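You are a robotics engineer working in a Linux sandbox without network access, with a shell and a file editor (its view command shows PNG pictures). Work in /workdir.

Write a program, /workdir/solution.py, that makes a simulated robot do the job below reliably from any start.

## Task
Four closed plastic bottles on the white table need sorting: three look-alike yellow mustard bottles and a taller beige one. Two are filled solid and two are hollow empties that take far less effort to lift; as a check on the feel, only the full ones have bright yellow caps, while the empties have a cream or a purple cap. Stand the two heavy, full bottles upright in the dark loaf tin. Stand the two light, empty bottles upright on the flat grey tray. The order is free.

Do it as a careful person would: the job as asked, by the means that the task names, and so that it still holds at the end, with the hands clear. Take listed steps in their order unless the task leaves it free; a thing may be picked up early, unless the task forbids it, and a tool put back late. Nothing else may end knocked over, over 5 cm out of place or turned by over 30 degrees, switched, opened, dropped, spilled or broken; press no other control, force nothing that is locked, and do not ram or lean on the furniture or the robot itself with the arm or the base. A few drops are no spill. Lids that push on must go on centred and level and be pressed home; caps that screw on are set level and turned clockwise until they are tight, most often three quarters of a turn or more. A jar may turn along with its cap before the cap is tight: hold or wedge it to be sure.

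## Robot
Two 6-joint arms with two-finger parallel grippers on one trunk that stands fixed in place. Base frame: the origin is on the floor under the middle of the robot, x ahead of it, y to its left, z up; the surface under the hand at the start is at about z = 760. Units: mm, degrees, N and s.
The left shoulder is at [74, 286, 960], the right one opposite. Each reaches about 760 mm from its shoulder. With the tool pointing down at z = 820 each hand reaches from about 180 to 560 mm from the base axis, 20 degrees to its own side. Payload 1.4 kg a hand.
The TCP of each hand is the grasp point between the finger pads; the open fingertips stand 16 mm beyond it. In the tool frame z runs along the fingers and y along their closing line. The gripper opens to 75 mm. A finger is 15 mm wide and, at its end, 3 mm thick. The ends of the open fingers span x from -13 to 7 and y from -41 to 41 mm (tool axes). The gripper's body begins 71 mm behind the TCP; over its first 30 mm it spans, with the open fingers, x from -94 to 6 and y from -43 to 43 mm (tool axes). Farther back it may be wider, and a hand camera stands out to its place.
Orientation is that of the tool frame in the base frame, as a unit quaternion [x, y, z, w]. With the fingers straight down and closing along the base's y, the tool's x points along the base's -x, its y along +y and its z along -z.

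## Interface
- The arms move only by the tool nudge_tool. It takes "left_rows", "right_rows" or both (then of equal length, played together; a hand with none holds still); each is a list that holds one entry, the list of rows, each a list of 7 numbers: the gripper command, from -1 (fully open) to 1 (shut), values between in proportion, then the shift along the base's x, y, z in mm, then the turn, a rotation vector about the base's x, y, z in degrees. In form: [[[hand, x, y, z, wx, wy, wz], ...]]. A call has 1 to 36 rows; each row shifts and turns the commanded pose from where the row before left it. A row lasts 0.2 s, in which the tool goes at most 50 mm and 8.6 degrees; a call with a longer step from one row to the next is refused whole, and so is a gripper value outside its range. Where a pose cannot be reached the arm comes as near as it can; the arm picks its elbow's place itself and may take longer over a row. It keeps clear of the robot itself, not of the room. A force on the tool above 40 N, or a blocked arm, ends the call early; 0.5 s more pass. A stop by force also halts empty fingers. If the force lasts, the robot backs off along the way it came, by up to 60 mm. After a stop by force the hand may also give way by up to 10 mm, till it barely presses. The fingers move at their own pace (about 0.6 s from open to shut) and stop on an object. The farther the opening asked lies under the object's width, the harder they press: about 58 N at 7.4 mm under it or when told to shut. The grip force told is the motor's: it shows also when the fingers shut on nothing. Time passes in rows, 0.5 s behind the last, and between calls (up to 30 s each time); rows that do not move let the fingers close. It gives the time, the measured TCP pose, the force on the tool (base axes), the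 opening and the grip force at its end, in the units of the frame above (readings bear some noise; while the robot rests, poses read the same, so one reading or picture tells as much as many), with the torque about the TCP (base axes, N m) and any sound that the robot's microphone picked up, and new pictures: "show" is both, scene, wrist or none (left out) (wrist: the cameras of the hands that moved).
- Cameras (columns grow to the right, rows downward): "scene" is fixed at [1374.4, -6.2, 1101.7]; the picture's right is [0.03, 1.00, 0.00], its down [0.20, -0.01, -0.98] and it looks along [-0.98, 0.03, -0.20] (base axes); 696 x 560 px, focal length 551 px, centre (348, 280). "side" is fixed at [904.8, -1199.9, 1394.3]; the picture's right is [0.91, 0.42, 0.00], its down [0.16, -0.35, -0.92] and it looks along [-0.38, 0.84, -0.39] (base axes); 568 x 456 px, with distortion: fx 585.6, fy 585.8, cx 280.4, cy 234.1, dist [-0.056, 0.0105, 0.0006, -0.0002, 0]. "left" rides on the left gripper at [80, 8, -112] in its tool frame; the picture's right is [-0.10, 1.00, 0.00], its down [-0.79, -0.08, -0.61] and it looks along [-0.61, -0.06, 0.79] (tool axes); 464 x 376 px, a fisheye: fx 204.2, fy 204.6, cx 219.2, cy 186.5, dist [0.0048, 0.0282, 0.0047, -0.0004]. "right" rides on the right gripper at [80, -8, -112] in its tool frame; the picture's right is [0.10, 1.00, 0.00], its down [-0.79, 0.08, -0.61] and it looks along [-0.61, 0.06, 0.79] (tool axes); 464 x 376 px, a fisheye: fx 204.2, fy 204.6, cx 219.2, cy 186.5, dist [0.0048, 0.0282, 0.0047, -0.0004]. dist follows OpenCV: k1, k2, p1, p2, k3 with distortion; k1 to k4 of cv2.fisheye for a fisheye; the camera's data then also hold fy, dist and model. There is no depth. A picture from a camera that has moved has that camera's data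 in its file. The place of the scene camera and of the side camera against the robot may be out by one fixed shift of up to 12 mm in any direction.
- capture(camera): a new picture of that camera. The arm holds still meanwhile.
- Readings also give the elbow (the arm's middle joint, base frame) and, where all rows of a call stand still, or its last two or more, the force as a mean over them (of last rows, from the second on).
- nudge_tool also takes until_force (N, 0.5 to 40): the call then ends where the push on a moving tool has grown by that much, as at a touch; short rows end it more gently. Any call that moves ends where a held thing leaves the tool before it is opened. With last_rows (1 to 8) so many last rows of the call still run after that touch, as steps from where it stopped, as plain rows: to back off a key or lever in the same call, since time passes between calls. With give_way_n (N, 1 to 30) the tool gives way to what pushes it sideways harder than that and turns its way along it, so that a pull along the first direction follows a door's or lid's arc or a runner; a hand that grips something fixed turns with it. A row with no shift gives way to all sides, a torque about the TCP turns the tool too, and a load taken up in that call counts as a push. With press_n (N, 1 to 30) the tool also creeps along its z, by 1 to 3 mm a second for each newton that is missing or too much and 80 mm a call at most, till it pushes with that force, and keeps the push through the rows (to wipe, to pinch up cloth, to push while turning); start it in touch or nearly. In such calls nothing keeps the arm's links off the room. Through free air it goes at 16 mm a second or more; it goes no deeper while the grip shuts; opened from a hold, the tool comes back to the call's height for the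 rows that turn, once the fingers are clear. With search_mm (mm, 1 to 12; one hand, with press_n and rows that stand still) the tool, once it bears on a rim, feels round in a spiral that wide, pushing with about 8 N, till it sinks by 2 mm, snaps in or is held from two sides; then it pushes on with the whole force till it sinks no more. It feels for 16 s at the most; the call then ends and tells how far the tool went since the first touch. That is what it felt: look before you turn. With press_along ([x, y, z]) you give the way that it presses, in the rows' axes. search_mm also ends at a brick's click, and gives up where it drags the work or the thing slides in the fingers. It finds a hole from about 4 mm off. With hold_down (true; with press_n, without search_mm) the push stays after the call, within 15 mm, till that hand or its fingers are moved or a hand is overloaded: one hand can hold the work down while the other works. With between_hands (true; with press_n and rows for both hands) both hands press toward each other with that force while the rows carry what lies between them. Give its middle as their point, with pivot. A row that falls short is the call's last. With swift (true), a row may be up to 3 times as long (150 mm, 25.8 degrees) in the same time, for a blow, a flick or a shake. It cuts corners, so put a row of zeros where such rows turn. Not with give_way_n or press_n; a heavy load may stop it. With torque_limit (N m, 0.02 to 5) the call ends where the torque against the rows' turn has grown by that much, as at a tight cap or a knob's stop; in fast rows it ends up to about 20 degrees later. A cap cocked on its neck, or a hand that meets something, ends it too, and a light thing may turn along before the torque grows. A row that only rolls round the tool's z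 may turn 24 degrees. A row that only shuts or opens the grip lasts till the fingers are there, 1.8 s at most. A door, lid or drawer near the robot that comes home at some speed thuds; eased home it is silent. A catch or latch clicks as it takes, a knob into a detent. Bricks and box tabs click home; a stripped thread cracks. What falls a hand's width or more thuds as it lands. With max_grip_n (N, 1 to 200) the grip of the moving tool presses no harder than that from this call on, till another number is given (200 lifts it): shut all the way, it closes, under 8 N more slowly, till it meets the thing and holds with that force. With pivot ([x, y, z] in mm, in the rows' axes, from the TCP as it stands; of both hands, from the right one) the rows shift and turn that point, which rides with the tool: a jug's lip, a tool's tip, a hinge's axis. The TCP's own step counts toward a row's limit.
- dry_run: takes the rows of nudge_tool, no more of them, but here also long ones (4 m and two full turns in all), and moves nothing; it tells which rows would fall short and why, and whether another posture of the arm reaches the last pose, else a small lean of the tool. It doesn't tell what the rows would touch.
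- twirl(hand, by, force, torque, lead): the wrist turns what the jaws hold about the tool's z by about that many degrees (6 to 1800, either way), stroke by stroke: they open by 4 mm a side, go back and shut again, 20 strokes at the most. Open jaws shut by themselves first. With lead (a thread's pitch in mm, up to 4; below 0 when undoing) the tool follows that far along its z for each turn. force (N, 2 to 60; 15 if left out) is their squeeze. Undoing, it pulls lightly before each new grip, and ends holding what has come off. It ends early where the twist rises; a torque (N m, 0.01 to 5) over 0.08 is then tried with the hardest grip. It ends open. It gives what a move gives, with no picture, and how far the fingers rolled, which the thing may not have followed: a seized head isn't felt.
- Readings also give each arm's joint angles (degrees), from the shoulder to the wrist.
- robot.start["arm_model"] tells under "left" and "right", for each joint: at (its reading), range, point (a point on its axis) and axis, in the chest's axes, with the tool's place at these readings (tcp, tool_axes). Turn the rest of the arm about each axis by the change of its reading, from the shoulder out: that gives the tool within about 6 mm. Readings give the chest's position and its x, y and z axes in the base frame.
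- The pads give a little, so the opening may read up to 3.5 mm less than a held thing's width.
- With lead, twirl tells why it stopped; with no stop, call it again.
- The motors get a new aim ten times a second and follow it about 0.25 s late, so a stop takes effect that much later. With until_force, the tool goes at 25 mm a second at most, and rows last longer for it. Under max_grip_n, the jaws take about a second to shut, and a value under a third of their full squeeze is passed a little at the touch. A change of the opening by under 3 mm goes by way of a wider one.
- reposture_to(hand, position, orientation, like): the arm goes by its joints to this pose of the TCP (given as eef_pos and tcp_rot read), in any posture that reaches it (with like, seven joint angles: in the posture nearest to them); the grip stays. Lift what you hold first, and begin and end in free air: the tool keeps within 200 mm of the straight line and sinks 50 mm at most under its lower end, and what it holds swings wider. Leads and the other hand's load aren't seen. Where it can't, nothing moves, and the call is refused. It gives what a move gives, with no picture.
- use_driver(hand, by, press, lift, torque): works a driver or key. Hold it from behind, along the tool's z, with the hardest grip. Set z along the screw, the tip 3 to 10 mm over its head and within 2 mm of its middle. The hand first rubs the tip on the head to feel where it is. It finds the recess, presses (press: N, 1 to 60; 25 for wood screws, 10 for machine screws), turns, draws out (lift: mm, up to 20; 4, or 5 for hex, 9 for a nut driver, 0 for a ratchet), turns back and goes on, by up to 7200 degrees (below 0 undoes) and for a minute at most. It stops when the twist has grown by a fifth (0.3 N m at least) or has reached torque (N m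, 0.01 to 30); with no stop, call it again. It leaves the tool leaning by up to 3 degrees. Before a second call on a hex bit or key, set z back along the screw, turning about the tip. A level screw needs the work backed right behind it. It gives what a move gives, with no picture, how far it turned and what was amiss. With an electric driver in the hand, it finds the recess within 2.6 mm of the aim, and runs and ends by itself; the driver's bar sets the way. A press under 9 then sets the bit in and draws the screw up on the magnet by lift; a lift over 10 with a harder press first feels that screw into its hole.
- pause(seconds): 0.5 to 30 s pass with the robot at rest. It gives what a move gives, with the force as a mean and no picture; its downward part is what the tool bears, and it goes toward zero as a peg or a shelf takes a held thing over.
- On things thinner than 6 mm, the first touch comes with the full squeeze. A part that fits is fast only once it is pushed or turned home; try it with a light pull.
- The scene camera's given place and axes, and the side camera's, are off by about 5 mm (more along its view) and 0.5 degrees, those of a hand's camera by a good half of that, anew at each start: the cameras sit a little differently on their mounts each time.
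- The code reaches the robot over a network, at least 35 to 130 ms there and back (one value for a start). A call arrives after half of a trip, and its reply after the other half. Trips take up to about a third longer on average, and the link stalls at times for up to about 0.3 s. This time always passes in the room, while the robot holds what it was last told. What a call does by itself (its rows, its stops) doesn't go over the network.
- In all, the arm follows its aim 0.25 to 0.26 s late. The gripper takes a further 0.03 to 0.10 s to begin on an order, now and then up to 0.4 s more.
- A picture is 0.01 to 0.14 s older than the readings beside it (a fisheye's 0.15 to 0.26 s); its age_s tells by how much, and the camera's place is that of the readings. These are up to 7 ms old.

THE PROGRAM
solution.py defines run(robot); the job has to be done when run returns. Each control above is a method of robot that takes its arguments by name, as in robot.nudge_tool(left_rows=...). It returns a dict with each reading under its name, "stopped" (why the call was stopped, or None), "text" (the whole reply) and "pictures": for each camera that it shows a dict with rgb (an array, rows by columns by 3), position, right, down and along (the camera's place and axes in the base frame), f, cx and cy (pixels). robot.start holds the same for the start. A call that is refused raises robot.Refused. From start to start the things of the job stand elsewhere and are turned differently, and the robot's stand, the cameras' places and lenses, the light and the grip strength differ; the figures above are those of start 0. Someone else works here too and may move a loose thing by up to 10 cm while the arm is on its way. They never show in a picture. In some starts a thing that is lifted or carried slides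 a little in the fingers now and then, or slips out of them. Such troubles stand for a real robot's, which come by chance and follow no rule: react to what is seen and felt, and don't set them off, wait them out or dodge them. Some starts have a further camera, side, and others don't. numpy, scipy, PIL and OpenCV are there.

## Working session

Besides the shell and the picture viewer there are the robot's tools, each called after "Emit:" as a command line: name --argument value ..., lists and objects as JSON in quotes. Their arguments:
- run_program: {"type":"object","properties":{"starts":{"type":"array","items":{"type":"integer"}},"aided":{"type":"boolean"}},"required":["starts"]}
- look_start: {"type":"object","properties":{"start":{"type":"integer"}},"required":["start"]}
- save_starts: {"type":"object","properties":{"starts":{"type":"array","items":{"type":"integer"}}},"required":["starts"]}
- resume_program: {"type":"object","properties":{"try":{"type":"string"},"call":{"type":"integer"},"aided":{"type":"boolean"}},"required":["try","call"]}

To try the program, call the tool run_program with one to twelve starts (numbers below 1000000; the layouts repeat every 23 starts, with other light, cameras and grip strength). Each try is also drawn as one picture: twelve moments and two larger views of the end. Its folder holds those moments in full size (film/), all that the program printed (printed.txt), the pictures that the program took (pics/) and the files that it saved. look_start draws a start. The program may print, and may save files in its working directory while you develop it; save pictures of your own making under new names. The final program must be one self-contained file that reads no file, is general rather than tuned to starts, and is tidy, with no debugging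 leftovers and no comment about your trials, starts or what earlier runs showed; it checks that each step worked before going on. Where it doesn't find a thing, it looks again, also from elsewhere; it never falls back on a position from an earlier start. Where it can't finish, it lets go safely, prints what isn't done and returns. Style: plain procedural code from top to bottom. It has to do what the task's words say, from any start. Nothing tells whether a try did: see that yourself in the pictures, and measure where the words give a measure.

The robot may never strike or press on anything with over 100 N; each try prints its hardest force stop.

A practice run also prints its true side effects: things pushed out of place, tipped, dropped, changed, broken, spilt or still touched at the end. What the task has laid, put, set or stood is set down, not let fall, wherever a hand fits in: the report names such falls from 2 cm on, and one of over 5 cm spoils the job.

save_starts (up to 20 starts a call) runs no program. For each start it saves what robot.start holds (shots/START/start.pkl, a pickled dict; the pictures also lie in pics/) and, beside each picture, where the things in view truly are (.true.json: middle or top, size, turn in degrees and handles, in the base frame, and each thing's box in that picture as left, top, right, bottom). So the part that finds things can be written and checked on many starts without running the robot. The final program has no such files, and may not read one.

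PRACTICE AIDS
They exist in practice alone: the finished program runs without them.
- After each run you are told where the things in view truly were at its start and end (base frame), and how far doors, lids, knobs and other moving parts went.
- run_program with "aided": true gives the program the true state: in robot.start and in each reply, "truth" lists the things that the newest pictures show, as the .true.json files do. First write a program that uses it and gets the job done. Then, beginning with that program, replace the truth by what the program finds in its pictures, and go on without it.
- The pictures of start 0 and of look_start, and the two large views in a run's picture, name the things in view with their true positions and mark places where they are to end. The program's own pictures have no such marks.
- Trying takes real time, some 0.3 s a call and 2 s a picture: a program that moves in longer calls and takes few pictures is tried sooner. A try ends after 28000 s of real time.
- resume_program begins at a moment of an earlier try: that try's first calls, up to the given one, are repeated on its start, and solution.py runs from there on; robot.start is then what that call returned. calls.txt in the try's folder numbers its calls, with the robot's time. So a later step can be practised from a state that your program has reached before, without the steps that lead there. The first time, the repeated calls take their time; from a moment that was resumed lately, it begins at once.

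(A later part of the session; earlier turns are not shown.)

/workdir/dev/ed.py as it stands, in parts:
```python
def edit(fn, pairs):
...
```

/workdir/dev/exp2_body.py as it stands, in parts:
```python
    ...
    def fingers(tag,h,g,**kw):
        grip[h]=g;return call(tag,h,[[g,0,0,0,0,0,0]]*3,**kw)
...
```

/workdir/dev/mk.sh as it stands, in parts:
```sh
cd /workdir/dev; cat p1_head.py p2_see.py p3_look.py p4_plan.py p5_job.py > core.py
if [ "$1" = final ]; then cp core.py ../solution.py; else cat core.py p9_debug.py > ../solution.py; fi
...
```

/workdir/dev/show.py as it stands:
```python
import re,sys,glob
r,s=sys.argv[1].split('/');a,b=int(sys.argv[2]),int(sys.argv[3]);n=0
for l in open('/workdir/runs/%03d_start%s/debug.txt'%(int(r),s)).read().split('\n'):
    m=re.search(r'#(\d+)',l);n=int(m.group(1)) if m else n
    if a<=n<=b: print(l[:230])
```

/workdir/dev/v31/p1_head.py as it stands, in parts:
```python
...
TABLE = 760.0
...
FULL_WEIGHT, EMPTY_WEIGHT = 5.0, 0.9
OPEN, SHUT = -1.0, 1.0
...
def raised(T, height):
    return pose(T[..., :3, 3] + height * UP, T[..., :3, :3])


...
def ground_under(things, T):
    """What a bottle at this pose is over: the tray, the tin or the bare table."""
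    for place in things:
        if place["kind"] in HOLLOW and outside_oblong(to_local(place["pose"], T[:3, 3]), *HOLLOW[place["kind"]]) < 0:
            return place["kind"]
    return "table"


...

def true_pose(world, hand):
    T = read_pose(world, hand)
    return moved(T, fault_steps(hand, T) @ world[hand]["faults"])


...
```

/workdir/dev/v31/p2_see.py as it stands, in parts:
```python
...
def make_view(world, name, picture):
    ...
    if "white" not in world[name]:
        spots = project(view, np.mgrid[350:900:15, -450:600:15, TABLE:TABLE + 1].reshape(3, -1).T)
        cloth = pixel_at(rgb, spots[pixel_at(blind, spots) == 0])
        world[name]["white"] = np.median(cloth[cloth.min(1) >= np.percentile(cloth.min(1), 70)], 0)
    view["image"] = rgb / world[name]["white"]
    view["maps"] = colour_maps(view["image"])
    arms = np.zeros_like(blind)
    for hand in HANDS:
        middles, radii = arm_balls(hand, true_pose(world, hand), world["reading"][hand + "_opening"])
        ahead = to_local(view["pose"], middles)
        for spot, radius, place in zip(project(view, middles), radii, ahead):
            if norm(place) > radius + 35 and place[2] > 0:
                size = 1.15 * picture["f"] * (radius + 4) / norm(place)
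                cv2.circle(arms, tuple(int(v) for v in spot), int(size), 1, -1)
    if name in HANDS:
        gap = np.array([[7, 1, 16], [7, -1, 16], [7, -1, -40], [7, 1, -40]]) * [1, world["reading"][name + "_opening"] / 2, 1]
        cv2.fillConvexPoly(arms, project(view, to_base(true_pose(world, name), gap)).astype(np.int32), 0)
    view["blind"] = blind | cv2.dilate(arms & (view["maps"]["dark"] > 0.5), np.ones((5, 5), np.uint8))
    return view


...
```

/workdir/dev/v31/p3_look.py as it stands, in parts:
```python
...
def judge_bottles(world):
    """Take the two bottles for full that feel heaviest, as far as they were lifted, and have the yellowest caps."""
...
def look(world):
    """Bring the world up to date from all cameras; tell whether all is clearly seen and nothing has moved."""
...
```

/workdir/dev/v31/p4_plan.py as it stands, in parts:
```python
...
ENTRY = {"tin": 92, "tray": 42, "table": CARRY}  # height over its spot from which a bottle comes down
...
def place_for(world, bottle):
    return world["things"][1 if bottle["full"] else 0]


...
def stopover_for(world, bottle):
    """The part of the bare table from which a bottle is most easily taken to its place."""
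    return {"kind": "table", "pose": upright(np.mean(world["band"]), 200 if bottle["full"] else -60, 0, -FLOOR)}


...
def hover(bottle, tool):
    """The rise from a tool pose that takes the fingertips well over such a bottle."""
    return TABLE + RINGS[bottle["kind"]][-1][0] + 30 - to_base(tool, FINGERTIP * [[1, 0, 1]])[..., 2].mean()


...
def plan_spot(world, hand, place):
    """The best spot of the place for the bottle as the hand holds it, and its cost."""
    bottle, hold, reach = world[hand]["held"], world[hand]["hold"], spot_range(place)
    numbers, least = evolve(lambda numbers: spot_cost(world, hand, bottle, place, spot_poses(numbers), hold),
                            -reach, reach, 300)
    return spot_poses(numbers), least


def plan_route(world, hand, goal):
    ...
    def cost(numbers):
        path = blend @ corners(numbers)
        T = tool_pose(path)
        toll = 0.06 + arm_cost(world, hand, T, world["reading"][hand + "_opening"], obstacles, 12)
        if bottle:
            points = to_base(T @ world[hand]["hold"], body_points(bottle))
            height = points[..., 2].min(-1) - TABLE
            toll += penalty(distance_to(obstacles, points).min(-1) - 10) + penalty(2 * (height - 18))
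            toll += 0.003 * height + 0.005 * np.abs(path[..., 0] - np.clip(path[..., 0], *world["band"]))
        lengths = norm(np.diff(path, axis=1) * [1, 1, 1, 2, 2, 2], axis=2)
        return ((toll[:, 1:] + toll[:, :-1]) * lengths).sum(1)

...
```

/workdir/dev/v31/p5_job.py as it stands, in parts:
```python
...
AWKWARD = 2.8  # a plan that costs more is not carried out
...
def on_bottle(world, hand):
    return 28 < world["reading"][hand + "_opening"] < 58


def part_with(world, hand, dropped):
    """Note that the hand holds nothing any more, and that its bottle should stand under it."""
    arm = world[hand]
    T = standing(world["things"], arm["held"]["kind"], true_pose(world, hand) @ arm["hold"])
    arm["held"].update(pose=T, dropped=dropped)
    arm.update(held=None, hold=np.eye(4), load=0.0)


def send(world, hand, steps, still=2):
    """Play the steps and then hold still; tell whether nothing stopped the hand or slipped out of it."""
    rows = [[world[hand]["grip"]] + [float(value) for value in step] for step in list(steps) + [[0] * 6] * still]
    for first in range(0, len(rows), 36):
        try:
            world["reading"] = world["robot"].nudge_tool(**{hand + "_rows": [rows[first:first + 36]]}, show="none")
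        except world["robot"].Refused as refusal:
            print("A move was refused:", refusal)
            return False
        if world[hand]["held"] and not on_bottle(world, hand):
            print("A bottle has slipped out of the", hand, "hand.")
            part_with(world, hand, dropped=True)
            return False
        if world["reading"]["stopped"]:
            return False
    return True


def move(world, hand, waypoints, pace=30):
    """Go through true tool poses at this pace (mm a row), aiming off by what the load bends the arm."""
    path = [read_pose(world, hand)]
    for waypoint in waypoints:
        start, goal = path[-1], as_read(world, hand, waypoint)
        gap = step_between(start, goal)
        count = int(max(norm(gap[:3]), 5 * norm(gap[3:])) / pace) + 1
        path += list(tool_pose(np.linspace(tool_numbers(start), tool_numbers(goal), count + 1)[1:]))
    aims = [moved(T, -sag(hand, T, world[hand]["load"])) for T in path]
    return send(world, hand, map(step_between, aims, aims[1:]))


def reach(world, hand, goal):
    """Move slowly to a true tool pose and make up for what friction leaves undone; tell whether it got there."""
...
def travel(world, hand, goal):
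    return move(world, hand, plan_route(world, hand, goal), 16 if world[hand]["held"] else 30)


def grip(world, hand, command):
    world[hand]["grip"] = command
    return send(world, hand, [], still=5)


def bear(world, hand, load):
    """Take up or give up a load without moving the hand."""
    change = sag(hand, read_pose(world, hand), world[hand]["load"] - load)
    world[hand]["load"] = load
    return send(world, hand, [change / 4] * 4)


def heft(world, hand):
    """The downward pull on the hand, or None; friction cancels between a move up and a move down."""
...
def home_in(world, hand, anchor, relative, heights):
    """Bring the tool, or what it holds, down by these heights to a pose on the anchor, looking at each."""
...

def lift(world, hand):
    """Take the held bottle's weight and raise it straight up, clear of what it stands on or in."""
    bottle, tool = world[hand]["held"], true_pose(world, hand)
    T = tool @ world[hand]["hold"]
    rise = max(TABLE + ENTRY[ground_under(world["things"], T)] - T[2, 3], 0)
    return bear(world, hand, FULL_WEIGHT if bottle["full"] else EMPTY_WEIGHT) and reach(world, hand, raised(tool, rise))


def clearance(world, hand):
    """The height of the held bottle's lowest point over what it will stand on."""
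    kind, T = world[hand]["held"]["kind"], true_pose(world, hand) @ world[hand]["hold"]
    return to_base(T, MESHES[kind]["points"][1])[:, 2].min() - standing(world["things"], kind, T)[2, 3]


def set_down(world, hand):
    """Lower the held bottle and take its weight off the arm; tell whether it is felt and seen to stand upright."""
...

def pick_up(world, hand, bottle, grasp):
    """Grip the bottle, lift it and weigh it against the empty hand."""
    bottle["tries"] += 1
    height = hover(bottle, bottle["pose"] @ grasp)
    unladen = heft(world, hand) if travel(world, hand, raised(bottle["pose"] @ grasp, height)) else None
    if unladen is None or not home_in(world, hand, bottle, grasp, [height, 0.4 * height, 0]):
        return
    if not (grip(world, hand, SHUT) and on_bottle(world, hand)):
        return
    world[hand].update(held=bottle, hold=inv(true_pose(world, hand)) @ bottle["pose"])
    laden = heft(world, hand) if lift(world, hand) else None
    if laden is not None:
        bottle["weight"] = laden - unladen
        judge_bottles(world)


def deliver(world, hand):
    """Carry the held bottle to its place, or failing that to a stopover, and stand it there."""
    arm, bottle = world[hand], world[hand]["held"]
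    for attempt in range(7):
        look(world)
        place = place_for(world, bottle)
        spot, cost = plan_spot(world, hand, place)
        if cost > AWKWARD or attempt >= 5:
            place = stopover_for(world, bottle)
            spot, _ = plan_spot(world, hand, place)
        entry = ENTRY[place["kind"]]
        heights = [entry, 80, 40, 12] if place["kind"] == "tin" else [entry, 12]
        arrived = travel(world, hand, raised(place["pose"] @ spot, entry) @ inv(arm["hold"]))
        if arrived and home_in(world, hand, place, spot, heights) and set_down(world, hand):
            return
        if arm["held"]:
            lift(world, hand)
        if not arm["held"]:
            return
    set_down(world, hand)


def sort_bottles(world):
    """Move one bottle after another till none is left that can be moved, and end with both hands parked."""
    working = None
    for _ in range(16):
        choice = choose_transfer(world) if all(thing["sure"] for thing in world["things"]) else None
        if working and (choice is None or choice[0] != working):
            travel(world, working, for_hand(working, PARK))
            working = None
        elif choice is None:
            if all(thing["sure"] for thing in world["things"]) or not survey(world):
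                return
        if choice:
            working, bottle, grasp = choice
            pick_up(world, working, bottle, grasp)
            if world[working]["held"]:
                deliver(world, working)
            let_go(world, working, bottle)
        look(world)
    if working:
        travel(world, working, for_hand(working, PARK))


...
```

```bash
cd /workdir/dev && python3 - <<'EOF'
from ed import edit
edit('p5_job.py',[
(('def send(world, hand, steps, still=2):','def move(world, hand'),
'''def send(world, hand, steps, still=2, batch=36):
    """Play the steps and then hold still; tell whether nothing stopped the hand and nothing slipped in it."""
    arm = world[hand]
    rows = [[arm["grip"]] + [float(value) for value in step] for step in list(steps) + [[0] * 6] * still]
    for first in range(0, len(rows), batch):
        try:
            world["reading"] = world["robot"].nudge_tool(**{hand + "_rows": [rows[first:first + batch]]}, show="none")
        except world["robot"].Refused as refusal:
            print("A move was refused:", refusal)
            return False
        if arm["held"] and not on_bottle(world, hand):
            print("A bottle has slipped out of the", hand, "hand.")
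            part_with(world, hand, dropped=True)
            return False
        if arm["held"] and abs(opening_of(world, hand) - arm["width"]) > 3:
            print("A bottle has slid in the", hand, "hand.")
            arm["width"] = opening_of(world, hand)
            return False
        if world["reading"]["stopped"]:
            return False
    return True


'''),
('''    return send(world, hand, map(step_between, aims, aims[1:]))''',
 '''    return send(world, hand, map(step_between, aims, aims[1:]), batch=4 if world[hand]["held"] else 36)'''),
('''    return 28 < world["reading"][hand + "_opening"] < 58''','''    return 28 < opening_of(world, hand) < 58'''),
(('def lift(world, hand):','def clearance(world, hand):'),
'''def shortfall(world, hand):
    """How far the held bottle is below the height at which it is clear of what it stood on or in."""
    T = true_pose(world, hand) @ world[hand]["hold"]
    return TABLE + ENTRY[ground_under(world["things"], T)] - T[2, 3]


def lift(world, hand):
    """Take the held bottle's weight and raise it straight up; tell whether it is seen to hang clear."""
    arm = world[hand]
    for _ in range(4):
        if arm["held"] and shortfall(world, hand) > 8:
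            goal = raised(true_pose(world, hand), shortfall(world, hand))
            if bear(world, hand, FULL_WEIGHT if arm["held"]["full"] else EMPTY_WEIGHT):
                reach(world, hand, goal)
        if not arm["held"]:
            return False
        look(world)
        if shortfall(world, hand) <= 8:
            return True
    return False


'''),
(('def pick_up(world, hand, bottle, grasp):','def sort_bottles(world):'),
'''def pick_up(world, hand, bottle, grasp):
    """Grip the bottle, lift it and weigh it against the empty hand; tell whether it hangs in the fingers."""
    bottle["tries"] += 1
    height = hover(bottle, bottle["pose"] @ grasp)
    unladen = heft(world, hand) if travel(world, hand, raised(bottle["pose"] @ grasp, height)) else None
    if unladen is None or not home_in(world, hand, bottle, grasp, [height, 0.4 * height, 0]):
        return False
    if not (grip(world, hand, SHUT) and on_bottle(world, hand)):
        return False
    world[hand].update(held=bottle, hold=inv(true_pose(world, hand)) @ bottle["pose"], width=opening_of(world, hand))
    for _ in range(2):
        if not lift(world, hand):
            return False
        laden = heft(world, hand)
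        if laden is not None:
            bottle["weight"] = laden - unladen
            judge_bottles(world)
            break
    return True


def deliver(world, hand):
    """Carry the held bottle to its place, or failing that to a stopover; tell whether it stands there."""
    arm, bottle = world[hand], world[hand]["held"]
    for attempt in range(7):
        if not lift(world, hand):
            break
        place = place_for(world, bottle)
        spot, cost = plan_spot(world, hand, place)
        if cost > AWKWARD or attempt >= 5:
            place = stopover_for(world, bottle)
            spot, _ = plan_spot(world, hand, place)
        entry = ENTRY[place["kind"]]
        heights = [entry, 80, 40, 12] if place["kind"] == "tin" else [entry, 12]
        arrived = travel(world, hand, raised(place["pose"] @ spot, entry) @ inv(arm["hold"]))
        if arrived and home_in(world, hand, place, spot, heights) and set_down(world, hand):
            return True
    return False


'''),
('''            pick_up(world, working, bottle, grasp)
            if world[working]["held"]:
                deliver(world, working)
''','''            delivered = pick_up(world, working, bottle, grasp) and deliver(world, working)
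            if world[working]["held"] and not delivered:
                set_down(world, working)
'''),
])
edit('p1_head.py',[('''def true_pose(world, hand):''','''def opening_of(world, hand):
    return world["reading"][hand + "_opening"]


def true_pose(world, hand):''')])
edit('p4_plan.py',[('''world["reading"][hand + "_opening"], obstacles''','''opening_of(world, hand), obstacles''')])
edit('p2_see.py',[('''true_pose(world, hand), world["reading"][hand + "_opening"])''','''true_pose(world, hand), opening_of(world, hand))'''),
('''[1, world["reading"][name + "_opening"] / 2, 1]''','''[1, opening_of(world, name) / 2, 1]''')])
EOF
sh mk.sh; python3 show.py 15/13 10 24 | grep -v TRUTH | cut -c1-200;  python3 show.py 15/13 138 146 | grep -v TRUTH | cut -c1-200; python3 show.py 15/13 178 190 | grep -v TRUTH | cut -c1-200
```

```text
1227 core.py
   look #12  tray(448,-198,0.0;102,0.0)601/654 tin(514,580,0.0;-41,0.0)175/231 tall(509,78,0.0;-103,0.0)361/432 must(665,142,0.0;-105,0.0)249/272 mustF(416,161,0.0;-74,0.0)294/317 mustF(564,232,0.0;12
         left 321/357 news [-9.7  9.2 -1.8  2.9  0.3 -2.3] tool [ 367.7  200.8 1128.9  -11.9    2.4   37.6] 
         left 303/328 news [-10.7   4.1  -1.3   1.4   0.3  -2. ] tool [ 362.1  381.7 1131.7  -16.7    1.9   40. ] 
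         right 341/407 news [-20.  -11.  -16.4  -2.6   9.4   1.7] tool [ 339.5 -224.3 1115.8   10.4   -6.3   24. ] 
         right 300/341 news [-16.5  15.  -13.7   4.3   7.8   1.5] tool [ 352.9 -364.2 1116.2   16.4    6.3   34.4] 
< survey True
> choose_transfer  [250s]
< choose_transfer [right tall(509,78,0.0;-103,0.0) [ -1.9   1.6 230.4 139.8   0.   58.3]]
> pick_up  right tall(509,78,0.0;-103,0.0) [ -1.9   1.6 230.4 139.8   0.   58.3] [367s]
> travel  right [ 510.5   79.2 1050.4   37.2    0.    58.3] [367s]
      #13 t48 r g-1 n20 d[147.6 468.5 -38.3  13.3 -24.1  19.6] p[517.0, 86.8, 1098.7] F[-5.24, -5.77, -4.25] op 74.9  
< travel True
> heft  right [396s]
      #14 t50 r g-1 n7 d[ 0.  0. 18.  0.  0.  0.] p[517.1, 86.4, 1114.9] F[-5.69, -5.33, -4.01] op 74.9  
      #15 t52 r g-1 n7 d[  0.   0. -18.   0.   0.   0.] p[518.3, 87.9, 1090.5] F[3.58, 2.66, 2.47] op 74.9  
< heft 0.77
> home_in  right tall(509,78,0.0;-103,0.0) [ -1.9   1.6 230.4 139.8   0.   58.3] [60.00 24.00 0] [399s]
      #16 t53 r g-1 n3 d[-1.3  1.4  1.1  0.6 -0.6 -0.3] p[518.6, 88.2, 1084.8] F[6.84, 4.54, 2.69] op 74.9  
      #17 t55 r g-1 n3 d[-1.6  1.1  6.8  0.2 -0.6  0.1] p[517.4, 90.1, 1086.7] F[0.0, -1.35, -2.49] op 74.9 STOP stopped in row 3 (right hand): the arm was blocked; the commanded pose is now the measu
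< home_in False
> let_go  right tall(509,78,0.0;-103,0.0) [400s]
      #18 t56 r g-1 n5 d[0. 0. 0. 0. 0. 0.] p[517.5, 90.1, 1086.8] F[-0.63, -0.96, -0.62] op 74.9  
      #19 t58 r g-1 n4 d[-0.3 -0.3 12.8 -0.   0.  -0. ] p[517.3, 88.9, 1103.5] F[-4.28, -4.01, -2.92] op 74.9  
      #20 t59 r g-1 n3 d[-0.1  0.9 -3.9 -0.4  0.5 -0.1] p[516.9, 89.6, 1102.1] F[-1.99, -2.75, -1.18] op 74.9  
      #21 t60 r g-1 n3 d[ 0.3  0.2 -2.5  0.  -0.1 -0. ] p[516.8, 90.1, 1100.3] F[-3.46, -3.37, -1.18] op 74.9  
   look #141  tray(448,-198,0.0;102,0.0)286/295 tin(514,579,0.0;-40,0.0)110/162 tall(511,78,0.0;-106,0.0)253/319 must(664,143,0.0;-107,0.0)206/219 mustF(419,160,0.0;-74,0.0)217/231 mustF(477,609,4.0;1
         right 261/347 news [ 0.1  0.1 -1.3 -0.1  0.   0. ] tool [511.9  78.6 984.3  37.6  -0.1  57.5] 
      #142 t269 r g-1 n3 d[ 0.4 -0.   6.4  0.5 -0.6  0.2] p[497.9, 95.7, 1036.8] F[4.43, 3.44, -0.14] op 74.9  
      #143 t271 r g-1 n3 d[ 0.7 -0.3  2.1  0.1 -0.2  0.2] p[498.5, 95.0, 1037.0] F[0.43, 0.01, -2.71] op 74.9 STOP stopped in row 3 (right hand): the arm was blocked; the commanded pose is now the mea
< home_in False
> let_go  right tall(511,78,0.0;-106,0.0) [1057s]
      #144 t272 r g-1 n5 d[0. 0. 0. 0. 0. 0.] p[498.5, 95.0, 1037.1] F[-0.36, -0.29, -0.61] op 74.9  
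      #145 t275 r g-1 n9 d[-1.1 -1.3 69.7 -0.  -0.  -0. ] p[497.3, 93.0, 1101.1] F[-1.5, -1.71, -3.03] op 74.9  
      #146 t276 r g-1 n3 d[ 0.1  0.7  5.7  0.3 -0.2  0. ] p[497.3, 93.2, 1109.9] F[-3.32, -3.16, -3.73] op 74.9  
   look #179  tray(448,-198,0.0;102,0.0)289/296 tin(514,578,0.0;-40,0.0)116/167 tall(512,77,0.0;-106,0.0)255/315 must(664,142,0.0;-107,0.0)202/215 mustF(420,160,0.0;-74,0.0)209/224 mustF(478,609,4.0;1
         right 255/333 news [ 0.4  0.3 -0.1 -0.  -0.1 -0.1] tool [515.3  78.6 989.2  35.4  -0.   58. ] 
< home_in True
      #180 t328 r g1 n5 d[0. 0. 0. 0. 0. 0.] p[502.0, 93.2, 1036.1] F[-0.81, -0.48, 0.99] op 36.0  
> lift  right [1230s]
      #181 t330 r g1 n6 d[ 1.9  1.6  9.5  1.1 -1.2 -0. ] p[502.4, 93.2, 1037.0] F[-2.04, -1.65, -0.47] op 36.0  
      #182 t332 r g1 n5 d[-1.1 -0.7 29.1 -0.1  0.2  0. ] p[502.2, 92.7, 1056.8] F[-3.39, -3.45, -3.95] op 36.0  
      #183 t333 r g1 n3 d[-0.7 -0.1  9.4  0.5 -0.3  0. ] p[502.9, 93.0, 1064.3] F[-2.08, -1.09, -3.2] op 36.0  
      #184 t334 r g1 n3 d[-1.4 -0.3  1.8  0.3 -0.3  0.1] p[502.8, 93.5, 1065.0] F[5.14, 5.04, 0.94] op 36.0  
< lift True
> heft  right [1235s]
      #185 t336 r g1 n7 d[ 0.  0. 18.  0.  0.  0.] p[500.5, 92.4, 1073.9] F[-1.43, -1.3, -3.78] op 36.0 STOP stopped in row 7 (right hand): the arm was blocked; the commanded pose is now the measured 
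> deliver  right [1237s]
   look #189  tray(448,-198,0.0;102,0.0)287/295 tin(514,578,0.0;-40,0.0)123/176 tall(505,73,37.9;-107,1.6)262/314 must(664,143,0.0;-107,0.0)193/202 mustF(420,160,0.0;-74,0.0)200/209 mustF(477,609,4.0;
         right 239/308 news [-0.  -0.8 -0.4 -0.1  0.  -0.1] tool [ 513.9   76.9 1026.9   35.3   -0.1   56.7] slide [ 0.6  0.8 -0.9  0.5  0.3  0.9]
> plan_spot  right tray(448,-198,0.0;102,0.0) [1250s]
< plan_spot [[ -84.5  -20.7    4.    87.2    0.  -180. ] 0.25]
> travel  right [ 489.  -277.7 1035.2  -28.4   -0.5   58.3] [1254s]
      #190 t350 r g1 n26 d[ -14.  -362.8   -5.6    5.6    3.   -63.1] p[487.1, -267.8, 1065.5] F[3.42, 1.75, 1.04] op 36.0  
< travel True
> home_in  right tray(448,-198,0.0;102,0.0) [ -84.5  -20.7    4.    87.2    0.  -180. ] [42 12] [1291s]
```

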